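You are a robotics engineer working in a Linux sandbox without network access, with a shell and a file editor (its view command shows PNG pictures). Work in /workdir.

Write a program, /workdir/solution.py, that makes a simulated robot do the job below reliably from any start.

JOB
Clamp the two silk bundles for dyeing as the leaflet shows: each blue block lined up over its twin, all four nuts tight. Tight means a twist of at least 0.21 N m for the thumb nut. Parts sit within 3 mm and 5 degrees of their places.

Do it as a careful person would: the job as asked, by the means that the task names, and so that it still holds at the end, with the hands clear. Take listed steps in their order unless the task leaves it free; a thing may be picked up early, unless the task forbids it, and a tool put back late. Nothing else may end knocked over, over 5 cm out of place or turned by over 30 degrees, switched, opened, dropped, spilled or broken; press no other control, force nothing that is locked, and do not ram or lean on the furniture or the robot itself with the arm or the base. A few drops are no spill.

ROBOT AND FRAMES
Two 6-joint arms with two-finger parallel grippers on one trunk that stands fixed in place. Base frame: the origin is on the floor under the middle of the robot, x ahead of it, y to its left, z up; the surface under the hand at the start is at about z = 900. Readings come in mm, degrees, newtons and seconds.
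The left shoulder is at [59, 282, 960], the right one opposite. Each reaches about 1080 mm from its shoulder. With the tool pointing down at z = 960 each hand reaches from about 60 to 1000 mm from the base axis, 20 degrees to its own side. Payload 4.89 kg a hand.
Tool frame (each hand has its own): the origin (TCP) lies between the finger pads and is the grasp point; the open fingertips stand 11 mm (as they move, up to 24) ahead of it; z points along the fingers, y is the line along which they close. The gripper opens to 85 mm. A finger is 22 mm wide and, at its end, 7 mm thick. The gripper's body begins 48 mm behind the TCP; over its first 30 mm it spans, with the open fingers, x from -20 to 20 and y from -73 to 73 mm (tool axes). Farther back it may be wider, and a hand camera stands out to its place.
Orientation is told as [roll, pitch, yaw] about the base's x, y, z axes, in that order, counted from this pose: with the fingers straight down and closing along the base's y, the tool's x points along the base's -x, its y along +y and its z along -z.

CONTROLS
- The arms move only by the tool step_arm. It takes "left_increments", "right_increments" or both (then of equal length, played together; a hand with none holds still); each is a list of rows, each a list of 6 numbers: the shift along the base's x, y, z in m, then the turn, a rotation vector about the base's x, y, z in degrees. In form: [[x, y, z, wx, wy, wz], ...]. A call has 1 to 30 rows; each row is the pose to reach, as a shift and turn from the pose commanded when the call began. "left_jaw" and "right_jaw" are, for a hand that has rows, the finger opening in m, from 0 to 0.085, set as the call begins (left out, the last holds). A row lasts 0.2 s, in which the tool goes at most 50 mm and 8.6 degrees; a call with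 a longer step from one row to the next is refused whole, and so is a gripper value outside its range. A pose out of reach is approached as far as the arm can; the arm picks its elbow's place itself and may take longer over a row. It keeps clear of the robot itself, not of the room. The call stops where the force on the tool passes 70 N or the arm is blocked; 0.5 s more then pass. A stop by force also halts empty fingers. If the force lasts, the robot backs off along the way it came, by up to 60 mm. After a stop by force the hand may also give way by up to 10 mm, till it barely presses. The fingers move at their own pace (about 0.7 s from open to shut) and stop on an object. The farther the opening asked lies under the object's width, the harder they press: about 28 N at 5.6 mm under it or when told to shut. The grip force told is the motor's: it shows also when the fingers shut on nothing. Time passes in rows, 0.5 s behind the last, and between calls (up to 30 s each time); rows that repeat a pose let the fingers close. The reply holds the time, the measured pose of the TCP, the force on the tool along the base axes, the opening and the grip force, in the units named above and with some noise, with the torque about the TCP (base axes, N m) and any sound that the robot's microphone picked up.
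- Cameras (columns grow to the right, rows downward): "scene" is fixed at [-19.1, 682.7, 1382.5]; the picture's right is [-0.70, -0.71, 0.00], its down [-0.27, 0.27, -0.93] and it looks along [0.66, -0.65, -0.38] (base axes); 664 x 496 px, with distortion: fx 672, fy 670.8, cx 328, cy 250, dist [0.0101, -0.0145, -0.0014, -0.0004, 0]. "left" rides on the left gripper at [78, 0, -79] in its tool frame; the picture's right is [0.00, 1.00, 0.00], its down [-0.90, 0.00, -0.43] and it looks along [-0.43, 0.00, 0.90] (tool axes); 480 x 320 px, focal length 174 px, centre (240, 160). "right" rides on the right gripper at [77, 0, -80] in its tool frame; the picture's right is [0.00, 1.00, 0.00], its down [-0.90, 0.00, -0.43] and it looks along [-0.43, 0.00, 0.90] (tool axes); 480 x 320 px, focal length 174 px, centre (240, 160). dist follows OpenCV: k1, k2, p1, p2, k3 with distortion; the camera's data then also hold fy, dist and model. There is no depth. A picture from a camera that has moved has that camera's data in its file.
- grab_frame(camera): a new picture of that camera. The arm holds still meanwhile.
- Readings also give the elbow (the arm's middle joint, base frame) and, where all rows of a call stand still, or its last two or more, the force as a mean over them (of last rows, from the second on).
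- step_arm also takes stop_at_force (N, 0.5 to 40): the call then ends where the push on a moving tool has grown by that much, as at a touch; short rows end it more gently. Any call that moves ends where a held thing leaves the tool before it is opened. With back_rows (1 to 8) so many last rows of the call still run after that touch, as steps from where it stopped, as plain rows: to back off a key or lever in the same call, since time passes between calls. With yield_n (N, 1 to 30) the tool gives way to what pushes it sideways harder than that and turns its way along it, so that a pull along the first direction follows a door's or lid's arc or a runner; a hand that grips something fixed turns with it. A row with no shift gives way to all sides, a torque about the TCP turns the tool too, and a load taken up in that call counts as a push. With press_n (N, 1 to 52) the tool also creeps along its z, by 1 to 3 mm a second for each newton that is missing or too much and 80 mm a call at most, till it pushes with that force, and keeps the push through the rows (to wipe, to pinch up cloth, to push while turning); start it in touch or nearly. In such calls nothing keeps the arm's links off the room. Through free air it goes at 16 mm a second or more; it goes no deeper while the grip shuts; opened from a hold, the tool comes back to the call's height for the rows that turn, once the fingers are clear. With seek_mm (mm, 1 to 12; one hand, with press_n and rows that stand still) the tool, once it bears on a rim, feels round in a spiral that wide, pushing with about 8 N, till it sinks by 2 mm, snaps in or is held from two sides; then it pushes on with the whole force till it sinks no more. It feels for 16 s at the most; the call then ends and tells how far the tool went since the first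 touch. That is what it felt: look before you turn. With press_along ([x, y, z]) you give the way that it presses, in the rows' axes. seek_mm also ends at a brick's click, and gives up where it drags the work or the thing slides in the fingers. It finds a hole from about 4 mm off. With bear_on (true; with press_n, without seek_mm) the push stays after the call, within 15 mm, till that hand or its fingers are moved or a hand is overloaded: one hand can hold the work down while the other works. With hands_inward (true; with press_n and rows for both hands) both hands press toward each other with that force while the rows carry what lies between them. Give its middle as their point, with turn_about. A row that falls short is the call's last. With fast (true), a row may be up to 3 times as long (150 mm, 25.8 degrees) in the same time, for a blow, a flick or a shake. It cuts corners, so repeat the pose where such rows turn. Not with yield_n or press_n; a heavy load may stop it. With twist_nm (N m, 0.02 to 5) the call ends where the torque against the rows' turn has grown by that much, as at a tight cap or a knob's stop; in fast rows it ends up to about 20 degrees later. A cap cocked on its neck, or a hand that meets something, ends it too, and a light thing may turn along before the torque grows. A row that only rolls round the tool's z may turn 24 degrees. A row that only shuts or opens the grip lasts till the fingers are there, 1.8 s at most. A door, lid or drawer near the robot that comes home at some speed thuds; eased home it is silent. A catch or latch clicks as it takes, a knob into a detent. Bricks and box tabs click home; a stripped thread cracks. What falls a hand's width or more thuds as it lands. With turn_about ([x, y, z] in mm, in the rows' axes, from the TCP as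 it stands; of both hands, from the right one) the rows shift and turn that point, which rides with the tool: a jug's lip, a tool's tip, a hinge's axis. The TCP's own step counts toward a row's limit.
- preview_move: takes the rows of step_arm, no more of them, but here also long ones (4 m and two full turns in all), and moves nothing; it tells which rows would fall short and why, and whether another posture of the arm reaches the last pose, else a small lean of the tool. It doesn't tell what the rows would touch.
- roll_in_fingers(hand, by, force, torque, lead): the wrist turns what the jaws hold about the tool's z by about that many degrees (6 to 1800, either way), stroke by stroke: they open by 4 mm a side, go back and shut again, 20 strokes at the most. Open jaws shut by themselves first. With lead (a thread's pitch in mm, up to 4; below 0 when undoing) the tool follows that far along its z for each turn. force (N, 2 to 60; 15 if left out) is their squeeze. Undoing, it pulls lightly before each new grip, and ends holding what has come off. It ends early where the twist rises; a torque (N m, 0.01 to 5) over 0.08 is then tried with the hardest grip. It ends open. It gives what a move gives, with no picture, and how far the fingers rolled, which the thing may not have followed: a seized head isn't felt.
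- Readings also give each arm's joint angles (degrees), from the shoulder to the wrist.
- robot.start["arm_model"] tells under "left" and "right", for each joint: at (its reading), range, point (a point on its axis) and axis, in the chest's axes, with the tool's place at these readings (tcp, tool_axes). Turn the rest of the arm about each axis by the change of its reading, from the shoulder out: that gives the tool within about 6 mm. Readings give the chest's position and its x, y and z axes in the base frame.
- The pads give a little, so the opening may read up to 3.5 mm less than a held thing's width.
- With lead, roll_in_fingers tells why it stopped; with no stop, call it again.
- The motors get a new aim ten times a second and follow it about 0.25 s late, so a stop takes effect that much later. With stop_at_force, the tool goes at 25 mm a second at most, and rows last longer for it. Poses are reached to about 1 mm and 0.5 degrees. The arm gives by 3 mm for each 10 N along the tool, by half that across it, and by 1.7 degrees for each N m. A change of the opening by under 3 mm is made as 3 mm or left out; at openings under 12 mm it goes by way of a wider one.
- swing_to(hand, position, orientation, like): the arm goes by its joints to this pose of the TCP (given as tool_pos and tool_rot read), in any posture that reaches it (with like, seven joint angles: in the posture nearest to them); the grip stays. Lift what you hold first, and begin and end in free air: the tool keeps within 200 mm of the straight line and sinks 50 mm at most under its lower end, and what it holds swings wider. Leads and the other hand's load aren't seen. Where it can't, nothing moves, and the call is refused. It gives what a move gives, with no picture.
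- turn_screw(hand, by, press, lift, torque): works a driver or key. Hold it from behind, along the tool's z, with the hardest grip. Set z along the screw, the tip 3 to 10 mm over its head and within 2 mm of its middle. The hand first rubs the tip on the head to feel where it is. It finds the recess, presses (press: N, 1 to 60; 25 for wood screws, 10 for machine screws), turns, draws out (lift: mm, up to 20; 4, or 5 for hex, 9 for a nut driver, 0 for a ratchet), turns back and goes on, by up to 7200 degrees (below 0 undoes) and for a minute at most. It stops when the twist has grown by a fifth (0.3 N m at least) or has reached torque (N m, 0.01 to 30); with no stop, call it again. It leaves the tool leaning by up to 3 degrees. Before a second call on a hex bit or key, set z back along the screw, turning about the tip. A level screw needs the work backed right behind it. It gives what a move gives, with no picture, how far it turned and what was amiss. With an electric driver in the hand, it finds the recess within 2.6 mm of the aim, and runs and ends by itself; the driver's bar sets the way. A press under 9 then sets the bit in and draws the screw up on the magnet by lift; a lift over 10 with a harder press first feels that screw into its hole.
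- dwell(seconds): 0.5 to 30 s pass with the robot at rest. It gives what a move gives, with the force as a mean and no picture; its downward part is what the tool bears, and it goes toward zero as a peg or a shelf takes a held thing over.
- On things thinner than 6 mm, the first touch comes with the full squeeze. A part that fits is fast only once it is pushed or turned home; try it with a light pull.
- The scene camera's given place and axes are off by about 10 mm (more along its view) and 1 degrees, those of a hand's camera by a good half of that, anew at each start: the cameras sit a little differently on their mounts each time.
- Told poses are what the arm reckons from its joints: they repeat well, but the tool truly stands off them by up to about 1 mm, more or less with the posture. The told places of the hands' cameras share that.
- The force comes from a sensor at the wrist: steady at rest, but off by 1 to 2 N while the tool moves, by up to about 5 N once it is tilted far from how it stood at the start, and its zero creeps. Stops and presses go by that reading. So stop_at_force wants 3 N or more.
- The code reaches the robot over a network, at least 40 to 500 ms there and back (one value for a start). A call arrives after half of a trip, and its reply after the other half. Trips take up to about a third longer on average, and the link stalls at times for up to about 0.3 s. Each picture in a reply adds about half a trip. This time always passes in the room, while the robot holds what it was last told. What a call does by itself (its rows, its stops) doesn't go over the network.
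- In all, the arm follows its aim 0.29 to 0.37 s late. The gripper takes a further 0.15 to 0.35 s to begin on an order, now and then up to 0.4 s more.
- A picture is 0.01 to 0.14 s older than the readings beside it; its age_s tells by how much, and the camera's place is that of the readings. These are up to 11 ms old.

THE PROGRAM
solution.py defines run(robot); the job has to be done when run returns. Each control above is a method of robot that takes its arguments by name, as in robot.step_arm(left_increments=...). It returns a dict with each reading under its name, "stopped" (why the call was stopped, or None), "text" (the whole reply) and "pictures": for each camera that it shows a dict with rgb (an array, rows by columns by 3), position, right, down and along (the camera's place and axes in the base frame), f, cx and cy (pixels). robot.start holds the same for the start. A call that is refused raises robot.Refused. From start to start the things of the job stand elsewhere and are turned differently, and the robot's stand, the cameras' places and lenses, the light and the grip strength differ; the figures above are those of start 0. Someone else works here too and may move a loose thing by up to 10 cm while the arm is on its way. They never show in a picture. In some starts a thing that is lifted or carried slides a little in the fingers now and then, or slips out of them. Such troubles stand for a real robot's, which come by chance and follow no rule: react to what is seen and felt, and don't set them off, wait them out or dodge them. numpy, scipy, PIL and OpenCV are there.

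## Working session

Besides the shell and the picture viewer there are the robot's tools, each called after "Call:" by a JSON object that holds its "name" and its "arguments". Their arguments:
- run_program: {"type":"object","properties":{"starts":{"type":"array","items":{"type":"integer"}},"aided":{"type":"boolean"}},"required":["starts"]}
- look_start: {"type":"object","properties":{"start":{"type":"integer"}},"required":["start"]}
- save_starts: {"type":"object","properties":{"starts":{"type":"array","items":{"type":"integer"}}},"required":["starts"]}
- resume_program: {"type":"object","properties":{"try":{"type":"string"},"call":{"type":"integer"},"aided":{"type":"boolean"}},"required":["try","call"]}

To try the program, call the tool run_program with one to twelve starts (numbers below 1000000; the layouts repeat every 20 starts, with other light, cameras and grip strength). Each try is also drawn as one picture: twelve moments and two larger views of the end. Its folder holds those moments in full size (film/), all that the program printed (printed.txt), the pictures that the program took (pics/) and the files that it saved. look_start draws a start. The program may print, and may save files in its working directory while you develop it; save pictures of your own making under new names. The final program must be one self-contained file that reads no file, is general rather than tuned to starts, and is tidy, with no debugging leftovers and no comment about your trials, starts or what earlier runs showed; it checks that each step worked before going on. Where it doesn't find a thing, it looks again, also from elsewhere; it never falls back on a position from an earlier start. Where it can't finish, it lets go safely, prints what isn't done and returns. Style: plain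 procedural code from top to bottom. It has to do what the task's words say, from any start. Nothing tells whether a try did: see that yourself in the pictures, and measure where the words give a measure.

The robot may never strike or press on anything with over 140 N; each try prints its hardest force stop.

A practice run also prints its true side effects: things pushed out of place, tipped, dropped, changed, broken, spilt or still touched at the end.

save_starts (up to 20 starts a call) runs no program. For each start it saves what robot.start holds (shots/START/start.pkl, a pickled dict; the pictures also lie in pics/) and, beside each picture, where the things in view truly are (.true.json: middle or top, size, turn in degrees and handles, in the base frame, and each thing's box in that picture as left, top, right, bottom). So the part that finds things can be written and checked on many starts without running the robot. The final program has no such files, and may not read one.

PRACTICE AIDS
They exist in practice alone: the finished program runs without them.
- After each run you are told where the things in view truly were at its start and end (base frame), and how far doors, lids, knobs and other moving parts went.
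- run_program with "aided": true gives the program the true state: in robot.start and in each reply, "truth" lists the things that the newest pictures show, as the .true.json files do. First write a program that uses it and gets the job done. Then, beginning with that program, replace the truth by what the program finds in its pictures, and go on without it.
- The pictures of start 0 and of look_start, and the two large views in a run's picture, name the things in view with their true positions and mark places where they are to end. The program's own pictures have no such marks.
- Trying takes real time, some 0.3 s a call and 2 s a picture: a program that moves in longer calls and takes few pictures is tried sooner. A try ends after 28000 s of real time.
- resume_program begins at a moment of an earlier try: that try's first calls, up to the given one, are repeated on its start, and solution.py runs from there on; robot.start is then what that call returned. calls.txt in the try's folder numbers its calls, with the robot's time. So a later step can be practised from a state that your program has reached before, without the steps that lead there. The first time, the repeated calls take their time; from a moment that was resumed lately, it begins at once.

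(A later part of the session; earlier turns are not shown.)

```bash
cd /workdir && ls && wc -l src/*.py hooks.py && cat build.sh && cat src/10_head.py
```

```text
__pycache__
build.sh
dev.py
exp.py
hooks.py
lib0.py
mont.py
pics
runs
shots
solution.py
src
src_015
st0.pkl
start0
stats.py
t1.py
t10.py
t11.py
t2.py
t3.py
t4.py
t5.py
t6.py
t7.py
t8.py
t9.py
v
  160 src/10_head.py
  189 src/20_vision.py
  121 src/30_search.py
  272 src/40_arm.py
  152 src/50_survey.py
  151 src/60_plan.py
  204 src/70_parts.py
  159 src/80_nuts.py
   76 hooks.py
 1484 total
#!/bin/bash
cd /workdir
if [ "$1" = final ]; then cat src/*.py > solution.py; else cat src/*.py hooks.py $1 > solution.py; fi
python -m py_compile solution.py && wc -l solution.py
"""Clamp two silk bundles for dyeing.

Bundles, twin blocks, bars and nuts go on the clamp base in the leaflet's order;
then one hand holds the base down while the other tightens each pair of nuts.
Lengths are in mm and angles in degrees. A pose is a 4 x 4 matrix in the base frame.
A part's own frame lies in the middle of its underside, with x along its long side.
"""
import cv2
import numpy as np
from scipy.spatial.transform import Rotation

HANDS = ("left", "right")
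SIDE = {"left": 1, "right": -1}
OTHER = {"left": "right", "right": "left"}
TABLE = 900.0
HIGH = 1215.0  # a tool height that clears everything on the table
CARRY = 1025.0  # a tool height that carries a part over the studs
ROLL_RANGE = 170.0

# The leaflet stands like a tent. Its frame lies in the middle of its front foot, with x to its back.
LEAFLET_WIDTH, LEAFLET_DEPTH, LEAFLET_RIDGE, LEAFLET_HEIGHT = 420.0, 193.0, 134.0, 265.0

# The clamp base. Its x axis points from the round block to the square one.
PLATE_TOP, LOWER_TOP, STUD_TOP = 15.0, 21.0, 73.0
STATION = 85.0
STUDS = (-135.0, -35.0, 35.0, 135.0)
PLATE = np.array([[160.0, 50.0], [-160.0, 50.0], [-160.0, -50.0], [160.0, -50.0]])

# Loose parts: colour class, length, width, height, and the turn after which each looks the same.
KINDS = {
    "white": dict(colour="white", size=(70.0, 56.0, 14.0), period=180),
    "yellow": dict(colour="yellow", size=(70.0, 56.0, 14.0), period=180),
    "round": dict(colour="blue", size=(44.0, 44.0, 15.0), period=0),
    "square": dict(colour="blue", size=(36.0, 36.0, 15.0), period=90),
    "bar": dict(colour="wood", size=(128.0, 24.0, 12.0), period=180),
    "nut": dict(colour="dark", size=(30.0, 30.0, 16.0), period=0),
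}
NUT_HUB = 5.0
BAR_TOP = 62.0
THREAD_PITCH = 1.0
# N m for the nuts in turn: all over what the job asks, the later ones for fingers that slip sooner.
TWISTS = (0.36, 0.36, 0.32, 0.32, 0.3, 0.3, 0.28, 0.28, 0.26, 0.26, 0.25, 0.25, 0.24, 0.24)

# The leaflet's steps: each part with its seat on the base (x, height of its underside, turn).
STEPS = [
    ("white", -STATION, 21.0, 0), ("yellow", STATION, 21.0, 0),
    ("round", -STATION, 35.0, 0), ("square", STATION, 35.0, 45),
    ("bar", -STATION, 50.0, 0), ("bar", STATION, 50.0, 0),
] + [("nut", stud, 67.6, 0) for stud in STUDS]
ON_STUDS = ("bar", "nut")
PALE = ("white", "yellow", "wood")  # parts that show best by their lit top face
LIT = 1.25  # how much brighter than the table such a face is, at least, outside shadows
RIVAL = {"round": "square", "square": "round"}  # parts of one colour

# How far a thing that lies flat may be off: x, y, z in mm, then about x, y, z in degrees.
LYING = [10, 10, 0, 0, 0, 8]

# The part of the table that is searched, as a grid.
CELL = 2.0
MAP_X, MAP_Y = np.meshgrid(np.arange(340.0, 1040.0, CELL), np.arange(-640.0, 640.0, CELL))

# What the program knows while it runs.
state = {}


# ---------------------------------------------------------------- geometry

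def rot(axis, degrees):
    return Rotation.from_euler(axis, degrees, degrees=True).as_matrix()


def make_pose(position, axes=np.eye(3)):
    pose = np.eye(4)
    pose[:3, :3], pose[:3, 3] = axes, position
    return pose


def flat_pose(x, y, z, yaw=0.0):
    return make_pose([x, y, z], rot("z", yaw))


def tool_pose(position, yaw=0.0, pitch=0.0, roll=0.0):
    return make_pose(position, rot("xyz", [roll, pitch, yaw]) @ np.diag([-1.0, 1.0, -1.0]))


def shifted(pose, shift):
    return make_pose(pose[:3, 3] + shift, pose[:3, :3])


def carry(pose, points):
    return np.asarray(points, float) @ pose[:3, :3].T + pose[:3, 3]


def inverse(pose):
    return make_pose(-pose[:3, :3].T @ pose[:3, 3], pose[:3, :3].T)


def yaw_of(pose):
    return np.degrees(np.arctan2(-pose[0, 1], pose[1, 1]))


def tilt_of(pose):
    return np.degrees(np.arccos(min(1.0, abs(pose[2, 2]))))


def wrap(angle, period=360.0):
    return (angle + period / 2) % period - period / 2 if period else 0.0


def apart(a, b):
    """Horizontal distance between two poses."""
    return np.linalg.norm(a[:2, 3] - b[:2, 3])


def rectangle(length, width):
    return np.array([[1, 1], [-1, 1], [-1, -1], [1, -1]]) * [length / 2, width / 2]


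def circle(radius, corners=36):
    angles = np.arange(corners) * 2 * np.pi / corners
    return radius * np.c_[np.cos(angles), np.sin(angles)]


def footprint(kind):
    length, width, _ = KINDS[kind]["size"]
    return rectangle(length, width) if KINDS[kind]["period"] else circle(length / 2)


def along_polygon(polygon, spacing):
    """Evenly spaced points on a polygon's sides (two corners make one side), each with its side's direction."""
    points, directions = [], []
    for a, b in zip(polygon, np.roll(polygon, -1, axis=0)) if len(polygon) > 2 else [polygon]:
        length = np.linalg.norm(b - a)
        count = max(1, round(length / spacing))
        points.append(a + np.outer((np.arange(count) + 0.5) / count, b - a))
        directions.append(np.tile((b - a) / length, (count, 1)))
    return np.vstack(points), np.vstack(directions)


def at_height(points, z):
    return np.c_[points, np.broadcast_to(z, len(points))]


def prisms(kind):
    """What the cameras look for: (polygon, bottom, top, colour class) for each piece of a thing."""
    if kind == "base":
        diamond = rectangle(36, 36) @ rot("z", 45)[:2, :2]
        return [(PLATE, 0.0, PLATE_TOP, "plate"),
                (circle(22) - [STATION, 0], PLATE_TOP, LOWER_TOP, "blue"),
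                (diamond + [STATION, 0], PLATE_TOP, LOWER_TOP, "blue")]
    height, colour = KINDS[kind]["size"][2], KINDS[kind]["colour"]
    if kind == "nut":
        return [(circle(14.9), NUT_HUB, height, colour), (circle(3.2, 12), height, height, "hole")]
    holes = [(circle(4, 12) + [x, 0], height, height, "hole") for x in (-50, 50) if kind == "bar"]
    return [(footprint(kind), 0.0, height, colour)] + holes


def fingertip(opening):
    """How far the fingertips stand ahead of the TCP."""
    return np.interp(opening, [0, 12, 30, 44, 56, 70, 85], [23.9, 24.2, 23.5, 22.2, 19.9, 16.6, 11.1])
```

```bash
cd /workdir && cat src/70_parts.py src/80_nuts.py
```

```text
# ---------------------------------------------------------------- picking and placing

def turn_spread(kind, degrees):
    return degrees if KINDS[kind]["period"] else 0


def refit_part(hand, part):
    """Look at a part where it should lie and note its pose. True if it is there."""
    view = look(hand)
    pose, fit = fit_part([view], part["kind"], part["pose"], (8, 6, 4, 2.5, 2, 1.5))
    if fit < 0.55 or apart(pose, part["pose"]) > 8:
        return False
    part["pose"] = pose
    return True


def rise(hand):
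    """Go up from the work to carrying height."""
    move(hand, shifted(state["pose"][hand], [0, 0, 35]), step=14)
    return travel(hand, above(hand, state["pose"][hand], CARRY))


def fit_in_hand(view, kind, in_hand):
    """Fit a held part, which may have slid along the pads or swung between them."""
    along = np.abs(in_hand[1, :3]) < 0.5
    spread = np.r_[np.where(along, 6, 0.7), np.where(along, [1, 1, turn_spread(kind, 2)], 6)]
    pose, support, sight = fit_shape([view], prisms(kind), tool_of(view) @ in_hand, spread, (9, 7, 5, 3.5, 2.5, 2, 1.5))
    return inverse(tool_of(view)) @ pose, support * min(1.0, sight / 0.4)


def pick(plan):
    """Take a part up. False if it isn't where it was, or the grip fails."""
    hand, part, kind = plan["hand"], plan["part"], plan["part"]["kind"]
    width, opening = grip_width(kind, plan["style"][1]), open_width(kind, plan["style"][1])
    take_turn(hand)
    travel(hand, above(hand, part["pose"] @ plan["grip"], max(CARRY, part["pose"][2, 3] + 100)), opening)
    if not refit_part(hand, part):
        return False
    travel(hand, shifted(part["pose"] @ plan["grip"], [0, 0, 30]))
    if not refit_part(hand, part):
        rise(hand)
        return False
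    tool = part["pose"] @ plan["grip"]
    move(hand, shifted(tool, [0, 0, KINDS[kind]["size"][2] + 6]))
    blocked = lower(hand, tool[2, 3], 5) and measured(hand)[2, 3] > tool[2, 3] + 3
    if blocked or abs(set_jaw(hand, width - 6) - width + 0.5) > 3.5:
        set_jaw(hand, opening)
        rise(hand)
        return False
    view = look(hand)
    pose, _, _ = fit_shape([view], prisms(kind), part["pose"], [0.5, 0.5, 0, 0, 0, turn_spread(kind, 0.5)], (2.5, 2, 1.5))
    lying = make_pose(carry(inverse(tool_of(view)), pose[:3, 3]) * [1, 0, 1], plan["grip"][:3, :3].T)
    part.update(pose=None, in_hand=lying, first=lying, first_seen=fit_in_hand(view, kind, lying)[0])
    part["seen"] = part["first_seen"]
    state["held"][hand] = part
    return True


def check_load(hand, view):
    """Follow how the held part has slid since it was taken. False if it is gone."""
    part = state["held"][hand]
    if not still_held(hand):
        return False
    seen, fit = fit_in_hand(view, part["kind"], part["seen"])
    if fit < 0.5:
        tries = [fit_in_hand(view, part["kind"], shifted(part["seen"], [dx, 0, 0])) for dx in (-7, 7, -14, 14)]
        seen, fit = max(tries + [(seen, fit - 0.1)], key=lambda entry: entry[1])
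    if fit < 0.4:
        return True
    first, up = part["first"], part["first"][:3, 2]
    slide, level = (seen - part["first_seen"])[:3, 3] * [1, 0, 1], np.cross(up, [0, 1, 0])
    if abs(slide @ level) < 2.5:  # one picture tells depth poorly, so a small slide is taken to be straight down
        ray = (first - state["told_mount"][hand])[:3, 3] * [1, 0, 1]
        slide = slide - ray * (slide @ level) / (ray @ level)
    swing = Rotation.from_matrix((seen @ inverse(part["first_seen"]))[:3, :3]).as_rotvec(degrees=True)[1]
    part["seen"] = seen
    part["in_hand"] = make_pose(first[:3, 3] + slide, rot("y", swing * (abs(swing) > 3)) @ first[:3, :3])
    return True


def release(hand, pose):
    """Open the fingers and go up; the part is taken to lie at pose."""
    part = state["held"][hand]
    set_jaw(hand, min(85.0, state["jaw"][hand] + 20))
    for key in ("in_hand", "first", "first_seen", "seen"):
        del part[key]
    part["pose"], state["held"][hand] = pose, None
    rise(hand)


def load_level(hand):
    """The height of the held part's underside."""
    return (measured(hand) @ state["held"][hand]["in_hand"])[2, 3]


def put_on_studs(hand, goal):
    """Let a bar or nut down over its studs; if it lands on their tips, try beside that. True if it went down."""
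    tool = goal @ inverse(state["held"][hand]["in_hand"])
    over_tips = shifted(tool, [0, 0, TABLE + STUD_TOP + 2.5 - goal[2, 3]])
    for aside in [np.zeros(2), *circle(1.1, 6)[[0, 3, 1, 4, 2, 5]], np.zeros(2)]:
        move(hand, at_level(state["pose"][hand], over_tips[2, 3] + 3))
        creep(hand, shifted(over_tips, tool[:3, :2] @ aside))
        lower(hand, tool[2, 3] - 5, 9)
        if load_level(hand) < goal[2, 3] + 2.5 or not still_held(hand):
            return True
    play(hand, np.zeros((3, 6)), press_n=8, seek_mm=4)
    return load_level(hand) < goal[2, 3] + 2.5


def place(plan):
    """Carry the held part to its seat or spot and put it down. False if it gets lost on the way."""
    hand, part, seat = plan["hand"], plan["part"], plan["seat"]
    threading = seat is not None and part["kind"] in ON_STUDS

    def goal():
        return plan["target"] if seat is None else state["base"] @ seat

    def tool():
        return goal() @ inverse(part["in_hand"])

    for _ in range(4):
        if not rise(hand) or not travel(hand, above(hand, tool(), CARRY)):
            return False
        view = look(hand)
        if not check_load(hand, view):
            return False
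        if seat is not None and not fit_base(past_load(view)):
            find_base_again(hand)
            if not travel(hand, above(hand, tool(), CARRY)):
                return False
        gap = TABLE + STUD_TOP + 9 - goal()[2, 3] if threading else 20
        if not travel(hand, shifted(tool(), [0, 0, gap])):
            return False
        view = look(hand)
        if not check_load(hand, view):
            return False
        if seat is not None:
            fit_base(past_load(view))
        if threading:
            down = put_on_studs(hand, goal())
        else:
            creep(hand, shifted(tool(), [0, 0, gap - 5]))
            lower(hand, tool()[2, 3] - 5)
            down = load_level(hand) < goal()[2, 3] + 5
        if not still_held(hand):
            return False
        if down:
            release(hand, goal())
            return True
    raise RuntimeError(f"the {part['kind']} doesn't go down on its place")


def slide_clear(part):
    """Draw a part that no grip reaches into the open with shut fingertips."""
    slide = plan_slide(part)
    if slide is None:
        return False
    hand, tool, shift = slide
    take_turn(hand)
    travel(hand, above(hand, tool, CARRY), 0)
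    travel(hand, shifted(tool, [0, 0, 12]))
    lower(hand, tool[2, 3] - 4)
    rows = [np.r_[shift * share, 0, 0, 0] for share in np.r_[np.zeros(3), np.linspace(0, 1, 14)]]
    play(hand, rows, press_n=6, press_along=[0, 0, -1])
    rise(hand)
    return True


def sits_right(hand, part, seat):
    """Look at a part that has been put on its seat, and note where it is. True if it is well placed."""
    view = look(hand)
    if not fit_base(view):
        find_base_again(hand)
    part["pose"], fit = fit_part([view], part["kind"], state["base"] @ seat)
    off = inverse(state["base"] @ seat) @ part["pose"]
    limit = 3.5 if part["kind"] in ON_STUDS else 1.9
    return fit > 0.4 and np.linalg.norm(off[:2, 3]) < limit and abs(yaw_of(off)) < 3


def install(kind, seat):
    """Bring a loose part of this kind onto its seat, and see that it is there."""
    for _ in range(9):
        parts = [part for part in state["parts"] if part["kind"] == kind and "on_base" not in part and part["pose"] is not None]
        if not parts:
            find_parts()
            if all(part["pose"] is None for part in state["parts"] if part["kind"] == kind and "on_base" not in part):
                raise RuntimeError(f"no {kind} is to be found")
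            continue
        plan = plan_move(parts, seat)
        if plan is None:
            if not any(slide_clear(part) for part in parts):
                raise RuntimeError(f"the {kind} can't be reached")
            find_parts()
        elif not pick(plan):
            find_parts()
        elif not place(plan):
            release(plan["hand"], None)
            find_parts()
        elif plan["seat"] is not None and sits_right(plan["hand"], plan["part"], plan["seat"]):
            plan["part"]["on_base"] = inverse(state["base"]) @ plan["part"].pop("pose")
            return
    raise RuntimeError(f"the {kind} doesn't come to sit on its place")


# ---------------------------------------------------------------- tightening

def hold_base(hand, end):
    """Bear down on the plate near one of its ends, on the robot's side, and stay there."""
    find_base_again(hand)
    toward_robot = np.sign(carry(inverse(state["base"]), [0, 0, 0])[1])
    spot = state["base"] @ flat_pose(142 * end, 34 * toward_robot, PLATE_TOP, -90 * toward_robot)
    points = around(obstacles(), spot)
    tools = [spot @ flat_pose(0, 0, 0, turn) @ tips_at(lean, 0) for lean in (-15, -25) for turn in (0, 20, -20)]
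    tool = max(tools, key=lambda option: min(room_to_come(hand, option, 0, points), 3))
    travel(hand, above(hand, tool, CARRY + 20), 0)
    travel(hand, shifted(tool, [0, 0, 12]))
    if not lower(hand, tool[2, 3] - 5):
        raise RuntimeError("the base is not under the holding hand")
    play(hand, np.zeros((6, 6)), press_n=25, press_along=[0, 0, -1], bear_on=True)


def over_nut(hand, stud, z, roll=None):
    """The upright tool pose on a stud's axis, with the wrist at this roll or as it is."""
    position = carry(state["base"], [stud, 0, 0]) * [1, 1, 0] + [0, 0, z]
    if roll is None:
        return tool_pose(position, yaw_of(state["pose"][hand]))
    return tool_pose(position, arm_links(hand, tool_pose(position), 10)[1] - roll)


def spin(hand, degrees, jaw, sink=0.0, **options):
    """Set the fingers, then roll the wrist clockwise as seen from above. True if it wasn't stopped."""
    count = int(abs(degrees) / 23) + 1
    rows = [[0, 0, -sink * step / count, 0, 0, -degrees * step / count] for step in range(1, count + 1)]
    return play(hand, [[0] * 6] * (5 if jaw < 30 else 3) + rows, jaw, **options)


def wrist_roll(hand):
    return arm_links(hand, state["pose"][hand], 10)[1]


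def go_to_nut(hand, stud, z):
    """Step from nut to nut just over their tops."""
    clear = TABLE + STUD_TOP + 45
    if apart(state["pose"][hand], over_nut(hand, stud, z)) > 3:
        move(hand, at_level(state["pose"][hand], max(clear, state["pose"][hand][2, 3])))
        move(hand, over_nut(hand, stud, clear))
    move(hand, over_nut(hand, stud, z))


def gap_under(hand, stud):
    """Touch a nut's top with shut fingers; gives how far it still stands over the bar."""
    seated = TABLE + BAR_TOP + KINDS["nut"]["size"][2] + fingertip(0)
    go_to_nut(hand, stud, seated + 14)
    set_jaw(hand, 0)
    if not lower(hand, seated - 5):
        raise RuntimeError("a nut is not on its stud")
    gap = measured(hand)[2, 3] - seated
    move(hand, over_nut(hand, stud, seated + 14))
    return gap


def grip_level(gap):
    """The tool's height for turning a nut that stands so far over the bar."""
    return TABLE + BAR_TOP + gap + 4.5 + fingertip(30)


def run_down(hand, stud, gap, depth):
    """Turn a nut down by depth mm. True if it met resistance before that."""
    set_jaw(hand, 43)
    degrees = 360 * depth / THREAD_PITCH
    strokes = int(degrees / 322) + 1
    stroke = degrees / strokes
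    for _ in range(strokes):
        go_to_nut(hand, stud, grip_level(gap))
        spin(hand, -stroke / 2 - wrist_roll(hand), 43)
        sink = stroke / 360 * THREAD_PITCH
        free = spin(hand, stroke, 20, sink, twist_nm=0.12)
        set_jaw(hand, 43)
        if not free:
            return True
        gap -= sink
    return False


def tighten(hand, stud, torque):
    """Turn a seated nut on to the torque. True if it reached that at once."""
    go_to_nut(hand, stud, grip_level(0))
    spin(hand, -40 - wrist_roll(hand), 43)
    state["reply"] = state["robot"].roll_in_fingers(hand=hand, by=120, lead=THREAD_PITCH, torque=torque, force=30)
    state["pose"][hand] = measured(hand)
    reached, rolled = "torque" in (state["reply"]["stopped"] or ""), state["reply"]["fingers rolled"]
    set_jaw(hand, 43)
    return reached and abs(rolled) < 25


def clamp(end):
    """Run both nuts at one end of the base down evenly, and tighten them in turn. True if both are tight."""
    studs = [stud for stud in STUDS if stud * end > 0]
    hand = "left" if carry(state["base"], [end * STATION, 0, 0])[1] > state["base"][1, 3] else "right"
    take_turn(OTHER[hand])
    hold_base(OTHER[hand], -end)
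    travel(hand, over_nut(hand, studs[0], CARRY + 20, 0), 43)
    fit_base(look(hand))
    for _ in range(4):
        gaps = [gap_under(hand, stud) for stud in studs]
        if max(gaps) < 1.3 and np.ptp(gaps) < 0.6:
            break
        level = min(0.6, *gaps)
        for stud, gap in reversed(list(zip(studs, gaps))):
            if gap > level + 0.2:
                run_down(hand, stud, gap, gap - level)
    else:
        raise RuntimeError("a nut doesn't run down its stud")
    for stroke in range(10):
        if run_down(hand, studs[(stroke + 1) % 2], 0.0, 0.8 if stroke else 0.4):
            break
    firm = 0
    for turn, twist in enumerate(TWISTS, stroke):
        firm = firm + 1 if tighten(hand, studs[turn % 2], twist) else 0
        if firm == 2:
            break
    for working in (hand, OTHER[hand]):
        rise(working)
    return firm == 2


def let_go():
    """Put down what a hand still holds, and take both hands away."""
    for hand in HANDS:
        part = state["held"][hand]
        try:
            if part is not None:
                spots = free_spots(part["kind"], obstacles(), state["pose"][hand][:2, 3])
                target = next(spot for spot in spots + [None]
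                              if spot is None or in_reach(hand, spot @ inverse(part["in_hand"])))
                if target is not None:
                    place(dict(hand=hand, part=part, seat=None, target=target))
            if state["held"][hand] is None and state["jaw"][hand] > 0:
                set_jaw(hand, min(85.0, state["jaw"][hand] + 20))
            rise(hand)
        except (RuntimeError, state["robot"].Refused) as trouble:
            print(f"The {hand} hand can't get clear: {trouble}.")


def run(robot):
    tightening = {-1: "tightening at the round block", 1: "tightening at the square block"}
    to_do = [f"{kind} at {x:+.0f} mm" for kind, x, _, _ in STEPS] + list(tightening.values())
    try:
        survey(robot)
        for kind, x, z, turn in STEPS:
            install(kind, flat_pose(x, 0, z, turn))
            to_do.pop(0)
        for end, step in tightening.items():
            if clamp(end):
                to_do.remove(step)
        for hand in HANDS:
            park(hand)
    except (RuntimeError, robot.Refused) as trouble:
        print(f"Stopped: {trouble}.")
        let_go()
    print(f"Not done: {', '.join(to_do)}." if to_do else "Both bundles are clamped and all four nuts are tight.")
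```

```bash
cd /workdir && cat src/20_vision.py src/30_search.py
```

```text
# ---------------------------------------------------------------- pictures

def make_view(hand, picture, opening):
    """A picture, its colours scaled so that the table top has a fixed colour, with its camera's data."""
    rgb = picture["rgb"].astype(np.float32)
    r, g, b = rgb[..., 0], rgb[..., 1], rgb[..., 2]
    brown = (r > 1.08 * g) & (g > 1.12 * b) & (r < 1.7 * g) & (g < 1.9 * b) & (r > 45)
    if brown.mean() > 0.04:
        state["gain"][hand] = np.float32([1.22, 1.0, 0.775]) / np.median(rgb[brown], axis=0)
    axes = np.array([picture["right"], picture["down"], picture["along"]], float).T
    view = dict(hand=hand, opening=opening, f=picture["f"], centre=np.array([picture["cx"], picture["cy"]]) - 0.5,
                image=cv2.GaussianBlur(rgb * state["gain"][hand], (0, 0), 0.6),
                told=make_pose(picture["position"], Rotation.from_matrix(axes).as_matrix()))
    if hand not in state["told_mount"]:
        state["told_mount"][hand] = inverse(state["pose"][hand]) @ view["told"]
    view["mask"] = free_mask(view)
    return view


def camera_of(view):
    return view["told"] @ state["mount"][view["hand"]]


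def tool_of(view):
    return view["told"] @ inverse(state["told_mount"][view["hand"]])


def project(view, points):
    """Pixels and camera coordinates of points."""
    local = carry(inverse(camera_of(view)), points)
    return view["centre"] + view["f"] * local[..., :2] / np.maximum(local[..., 2:], 1.0), local


def sample(image, pixels):
    return cv2.remap(image, pixels.astype(np.float32), None, cv2.INTER_LINEAR, borderMode=cv2.BORDER_CONSTANT)


def free_mask(view):
    """The pixels that the hand's own gripper does not cover."""
    half, tip = view["opening"] / 2, fingertip(view["opening"])
    pieces = [[(11, half, tip), (11, half + 8, tip), (11, half, tip - 38), (11, half + 14, tip - 38)],
              [(14, half + 1, tip - 38), (14, half + 26, tip - 43), (14, half + 26, tip - 58), (14, half, tip - 58)],
              [(20, half + 1, tip - 41), (20, half + 13, tip - 41), (20, 7, -66), (20, 24, -72)],
              [(20, half + 15, tip - 45), (20, half + 30, tip - 45), (20, 55, -80), (20, 76, -80)],
              [(16, 0, -48), (16, 30, -48), (32, 0, -72), (32, 40, -72)]]
    mask = np.ones(view["image"].shape[:2], np.uint8)
    for piece in pieces:
        for side in (1, -1):
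            corners = np.vstack([np.multiply(piece, [1, side, 1]), np.multiply(piece, [-1, side, 1])])
            pixels, _ = project(view, carry(tool_of(view), corners))
            cv2.fillConvexPoly(mask, cv2.convexHull(np.round(pixels).astype(np.int32)), 0)
    margin = 3 if view["hand"] in state["calibrated"] else 14
    mask = cv2.erode(mask, cv2.getStructuringElement(cv2.MORPH_ELLIPSE, (2 * margin + 1,) * 2))
    mask[:3], mask[-3:], mask[:, :3], mask[:, -3:] = 0, 0, 0, 0
    return mask.astype(np.float32)


def past_load(view):
    """The view without the pixels that a held part covers."""
    held = state["held"][view["hand"]]
    if held is None:
        return view
    length, width, height = KINDS[held["kind"]]["size"]
    corners = np.vstack([at_height(rectangle(length + 8, width + 8), z) for z in (-3, height + 3)])
    pixels, _ = project(view, carry(tool_of(view) @ held["in_hand"], corners))
    mask = cv2.fillConvexPoly(view["mask"].copy(), cv2.convexHull(np.round(pixels).astype(np.int32)), 0)
    return dict(view, mask=mask)


def is_colour(image, colour):
    """Pixels of a colour class, in any shade."""
    r, g, b = image[..., 0] + 0.01, image[..., 1] + 0.01, image[..., 2] + 0.01
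    red, blue = r / g, b / g
    if colour == "blue":
        return (b > 1.3 * r) & (b > 0.3)
    if colour == "yellow":
        return (blue < 0.63) & (red < 1.17) & (g > 0.6)
    if colour in ("white", "plate"):
        return (blue > 0.86) & (blue < 1.2) & (red < 1.11) & (g > 0.7)
    if colour == "wood":
        return (blue > 0.56) & (blue < 0.86) & (red > 1.06) & (red < 1.3) & (g > 0.7)
    if colour == "dark":
        return (g < 0.7) & (b < 1.3 * r) & ((blue > 0.86) | (g < 0.33))
    return (blue > 0.66) & (blue < 0.88) & (red > 1.1) & (red < 1.36) & (g < LIT) & (g > 0.55)


# ---------------------------------------------------------------- fitting shapes to edges

def outline(view, pose, prism):
    """Points on a prism's outline as the camera sees it: places, pixels, outward normals and weights.

    A pale part is traced along its top face. An edge counts for little where a side face
    shows beside it that could be taken for the top.
    """
    polygon, bottom, top, colour = prism
    eye = carry(inverse(pose), camera_of(view)[:3, 3])
    spacing = min(6.0, max(1.5, np.ptp(polygon, axis=0).min() / 14))
    points, directions = along_polygon(polygon, spacing)
    outward = np.c_[directions[:, 1], -directions[:, 0]]
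    beyond = np.maximum(np.sum((eye[:2] - points) * outward, axis=1), 0)
    side_face = beyond * (top - bottom) * view["f"] / np.sum((eye - at_height(points, top)) ** 2, axis=1)
    doubtful = (colour in PALE) | ((colour == "plate") & (side_face < 4))
    weights = np.where(doubtful, 0.03 + 0.97 / (1 + (side_face / 0.5) ** 2), 1.0)
    down = (beyond > 0) * (colour not in PALE) * np.where(doubtful & (side_face < 2.5), 0.5, 1.0)
    local = at_height(points, top - down * (top - bottom))
    world = carry(pose, local)
    pixels, _ = project(view, world)
    ahead, _ = project(view, carry(pose, local + at_height(directions, 0.0)))
    normals = (ahead - pixels)[:, ::-1] * [-1, 1]
    return world, pixels, normals / (np.linalg.norm(normals, axis=1, keepdims=True) + 1e-9), weights


def find_edges(view, pose, prism, reach):
    """Match a prism's outline to edges within reach pixels.

    Gives the matched points with their edge pixels, normals and weights, and how many points are in sight and in all.
    """
    world, pixels, normals, weights = outline(view, pose, prism)
    total, colour = len(world), prism[3]
    steps = np.arange(-reach - 2.5, reach + 2.6, 0.5)
    rays = pixels[:, None] + steps[:, None] * normals[:, None]
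    free = sample(view["mask"], rays) > 0.99
    seen = free[:, len(steps) // 2] & (project(view, world)[1][:, 2] > 20)
    profile = sample(view["image"], rays)
    slope = profile[:, 2:] - profile[:, :-2]
    strength = np.linalg.norm(slope, axis=2)
    inside, outside = profile[:, :-10], profile[:, 10:]
    if colour == "hole":
        fits = ((outside - inside).sum(axis=2) > 0.1) & (inside[..., 1] < 0.75 * outside[..., 1])
    elif colour in PALE:
        lit = np.clip(0.8 * np.median(profile[seen, 0, 1]), 1.0, LIT) if seen.any() else LIT
        onto_plate = is_colour(outside, "white") & (outside[..., 1] > LIT) & (colour != "white")
        fits = is_colour(inside, colour) & (inside[..., 1] > lit) & ((slope[:, 4:-4].sum(axis=2) < 0) | onto_plate)
    else:
        fits = is_colour(inside, colour) & ~is_colour(outside, colour)
    before, here, after = strength[:, 3:-5], strength[:, 4:-4], strength[:, 5:-3]
    peak = (here >= before) & (here > after) & (here > 0.035) & fits & free[:, 5:-5]
    merit = peak * np.sqrt(here) * np.exp(-0.5 * (steps[5:-5] / reach) ** 2)
    rows, best = np.arange(total), merit.argmax(axis=1)
    before, here, after = before[rows, best], here[rows, best], after[rows, best]
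    offset = steps[5:-5][best] + 0.25 * (after - before) / np.maximum(2 * here - before - after, 1e-6)
    found = seen & (merit[rows, best] > 0)
    return (world[found], (pixels + offset[:, None] * normals)[found], normals[found], weights[found]), seen.sum(), total


def nudge(step):
    """The pose of a small shift (mm) and turn (radians)."""
    return make_pose(step[:3], Rotation.from_rotvec(step[3:]).as_matrix())


def fit_shape(views, pieces, pose, spread, reaches=(6, 4, 2.5, 2, 1.5), calibrate=False):
    """Fit a thing's pose to its edges in the views.

    spread tells how far the pose may be off in the thing's own axes (mm, degrees; 0 holds it).
    With calibrate, the camera's seat on the hand is fitted too. Gives the pose, the share of
    the outline in sight that lies on edges, and the share of the outline that is in sight.
    """
    hand = views[0]["hand"]
    sigma = np.r_[spread[:3], np.radians(spread[3:]), 0.25, np.array([8, 8, 8, 0.02, 0.02, 0.02]) * calibrate]
    scaled = np.zeros(13)
    support = sight = 0.0
    for reach in reaches:
        matches, trust, seen, total = [], [], 0, 0
        for view in views:
            for prism in pieces:
                (world, pixels, normals, weights), n_seen, n_total = find_edges(view, pose, prism, reach)
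                matches.append((view, carry(inverse(pose), world), pixels, normals, prism[3] != "hole"))
                trust, seen, total = np.r_[trust, weights], seen + n_seen, total + n_total
        for _ in range(3):
            rows, errors = [], []
            for view, points, pixels, normals, outer in matches:
                placed, local = project(view, carry(pose, points))
                ray = -np.sum(normals * local[:, :2], axis=1) / local[:, 2]
                by_camera = np.c_[normals, ray] * view["f"] / local[:, 2:]
                by_part = by_camera @ camera_of(view)[:3, :3].T @ pose[:3, :3]
                rows.append(np.c_[by_part, np.cross(points, by_part), np.full(len(points), 1.0 * outer),
                                  -by_camera, -np.cross(local, by_camera)])
                errors.append(np.sum((pixels - placed) * normals, axis=1) - outer * scaled[6] * sigma[6])
            rows, errors = np.vstack(rows) * sigma, np.concatenate(errors)
            weights = 4 * trust / (1 + (errors / (0.25 * reach)) ** 2) ** 2
            step = np.linalg.solve((rows.T * weights) @ rows + np.eye(13), rows.T @ (weights * errors) - scaled)
            scaled += step
            pose = pose @ nudge(step[:6] * sigma[:6])
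            if calibrate:
                state["mount"][hand] = state["mount"][hand] @ nudge(step[7:] * sigma[7:])
        support, sight = np.sum(np.abs(errors) < 0.9) / max(seen, 1), seen / total
    return pose, support, sight


# ---------------------------------------------------------------- searching the table

def table_map(views, colour, z):
    """Seen from above on the plane z: how much of each cell has the colour, and whether it is in sight."""
    points = np.dstack([MAP_X, MAP_Y, np.full(MAP_X.shape, z)])
    coloured, weights = np.zeros(MAP_X.shape, np.float32), np.zeros(MAP_X.shape, np.float32)
    for view in views:
        pixels, local = project(view, points)
        weight = sample(view["mask"], pixels) * (local[..., 2] > 20) * (300 / np.linalg.norm(local, axis=2)) ** 4
        shows = is_colour(view["image"], colour) & (view["image"][..., 1] > LIT * (colour == "wood"))
        coloured += weight * sample(shows.astype(np.float32), pixels)
        weights += weight
    return coloured / (weights + 1e-9), (weights > 0.005).astype(np.float32)


def stencils(polygon, yaw):
    """A band inside and a ring outside a turned polygon, as filters for the table map."""
    size = int(min(np.linalg.norm(polygon, axis=1).max(), 170) / CELL) + 9
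    shape = np.zeros((2 * size + 1,) * 2, np.uint8)
    corners = polygon @ rot("z", yaw)[:2, :2].T / CELL + size
    cv2.fillPoly(shape, [np.round(corners * 16).astype(np.int32)], 1, shift=4)
    inner, outer = (CELL * cv2.distanceTransform(part, cv2.DIST_L2, 5) for part in (shape, 1 - shape))
    band, ring = (inner > 3) & (inner < 18), (outer > 5) & (outer < 13)
    return [part.astype(np.float32) / part.sum() for part in (band, ring)]


def candidates(views, polygon, colour, z, yaws, allowed=True, count=6, least_sight=0.4):
    """The places where a patch of this colour and shape stands out best, as (score, pose on the table)."""
    coloured, seen = table_map(views, colour, z)
    best, best_yaw = np.zeros(seen.shape), np.zeros(seen.shape)
    for yaw in yaws:
        (inside, inside_seen), (outside, outside_seen) = (
            [cv2.filter2D(layer, -1, stencil, borderType=cv2.BORDER_CONSTANT) for layer in (coloured * seen, seen)]
            for stencil in stencils(polygon, yaw))
        sight = np.minimum(inside_seen, outside_seen)
        score = (inside / (inside_seen + 0.05) - outside / (outside_seen + 0.05)) * (sight > least_sight) * allowed
        best_yaw[score > best] = yaw
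        best = np.maximum(best, score)
    found = []
    while len(found) < count and best.max() > 0.3:
        cell = np.unravel_index(best.argmax(), best.shape)
        found.append((best[cell], flat_pose(MAP_X[cell], MAP_Y[cell], TABLE, best_yaw[cell])))
        best[covered(polygon, found[-1][1], 8)] = 0
    return found


def covered(polygon, pose, margin):
    """The cells of the table map that lie within margin of a thing's bounding rectangle."""
    local = carry(inverse(pose), np.dstack([MAP_X, MAP_Y, np.full(MAP_X.shape, pose[2, 3])]))[..., :2]
    return np.all((local > polygon.min(axis=0) - margin) & (local < polygon.max(axis=0) + margin), axis=2)


def spot_base(view):
    """The bare base in one picture, with the share of its outline that fits, or None."""
    best, best_merit = None, 0.0
    for _, guess in candidates([view], PLATE, "white", TABLE + 10, range(0, 180, 5), count=3):
        for flip in (0, 180):
            pose, support, sight = fit_shape([view], prisms("base"), guess @ flat_pose(0, 0, 0, flip),
                                             [15, 15, 10, 2, 2, 6], (6, 5, 4, 3, 2, 1.5))
            _, blocks, blocks_sight = fit_shape([view], prisms("base")[1:], pose, [1, 1, 0, 0, 0, 0], (2, 1.5))
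            if support > 0.6 and blocks > 0.5 and blocks_sight > 0.3 and (support + blocks) * sight > best_merit:
                best, best_merit = pose, (support + blocks) * sight
    return best, best_merit


def nearest_views(views, pose, count):
    """The views that show a place from nearest."""
    ranked = []
    for view in views:
        pixels, local = project(view, carry(pose, at_height(circle(20, 8), 12.0)))
        if local[:, 2].min() > 20 and sample(view["mask"], pixels[None]).mean() > 0.7:
            ranked.append((np.linalg.norm(local[0]), view))
    return [view for _, view in sorted(ranked, key=lambda entry: entry[0])[:count]]


def spot_leaflet(views):
    """The leaflet, found by the front corner that is nearer to the base, on either side of it; or None."""
    foot = rectangle(LEAFLET_DEPTH, LEAFLET_WIDTH) + [LEAFLET_DEPTH / 2, 0]
    found = []
    for side in (1, -1):
        allowed = ((MAP_Y - state["base"][1, 3]) * side > 170) & (np.abs(MAP_X - state["base"][0, 3]) < 200)
        found += [(score, pose @ flat_pose(0, side * LEAFLET_WIDTH / 2, 0), nearest_views(views, pose, 3))
                  for score, pose in candidates(views, foot + [0, side * LEAFLET_WIDTH / 2], "white", TABLE,
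                                                range(-15, 16, 3), allowed, count=1)]
    score, pose, showing = max(found + [(0, None, [])], key=lambda entry: entry[0])
    if score < 0.6 or not showing:
        return None
    return fit_shape(showing, [(foot, 0.0, 0.5, "plate")], pose, [6, 6, 0, 0, 0, 3], (4, 3, 2))[0]


def fit_part(views, kind, pose, reaches=(5, 3.5, 2.5, 2, 1.5)):
    """Fit a part that lies flat; gives its pose and how well it fits, from 0 to 1."""
    spread = LYING if KINDS[kind]["period"] else LYING[:5] + [0]
    pose, support, sight = fit_shape(views, prisms(kind)[:1], pose, spread, reaches)
    return pose, support * min(1.0, sight / 0.6)


def spot_parts(views, kind, allowed):
    """All parts of a kind that lie on the allowed cells of the table, as (fit, pose), the best first."""
    spec, found = KINDS[kind], []
    yaws = range(0, spec["period"] or 1, 6 if kind == "bar" else 15)
    for _, guess in candidates(views, footprint(kind), spec["colour"], TABLE + 10, yaws, allowed, 7 if kind == "nut" else 4):
        showing = nearest_views(views, guess, 3)
        if showing:
            pose, fit = fit_part(showing, kind, guess)
            if kind in RIVAL and max(fit_part(showing, RIVAL[kind], guess @ flat_pose(0, 0, 0, yaw))[1]
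                                     for yaw in (0, 30, 60)) > fit:
                continue
            if fit > 0.6 and all(apart(pose, other) > 20 for _, other in found):
                found.append((fit, pose))
    return sorted(found, key=lambda entry: -entry[0])


def open_table():
    """The cells of the table map beside the base and the leaflet."""
    allowed = ~covered(PLATE, state["base"], 4)
    if state["leaflet"] is not None:
        allowed &= ~covered(surface("leaflet")[:, :2], state["leaflet"], 4)
    return allowed
```

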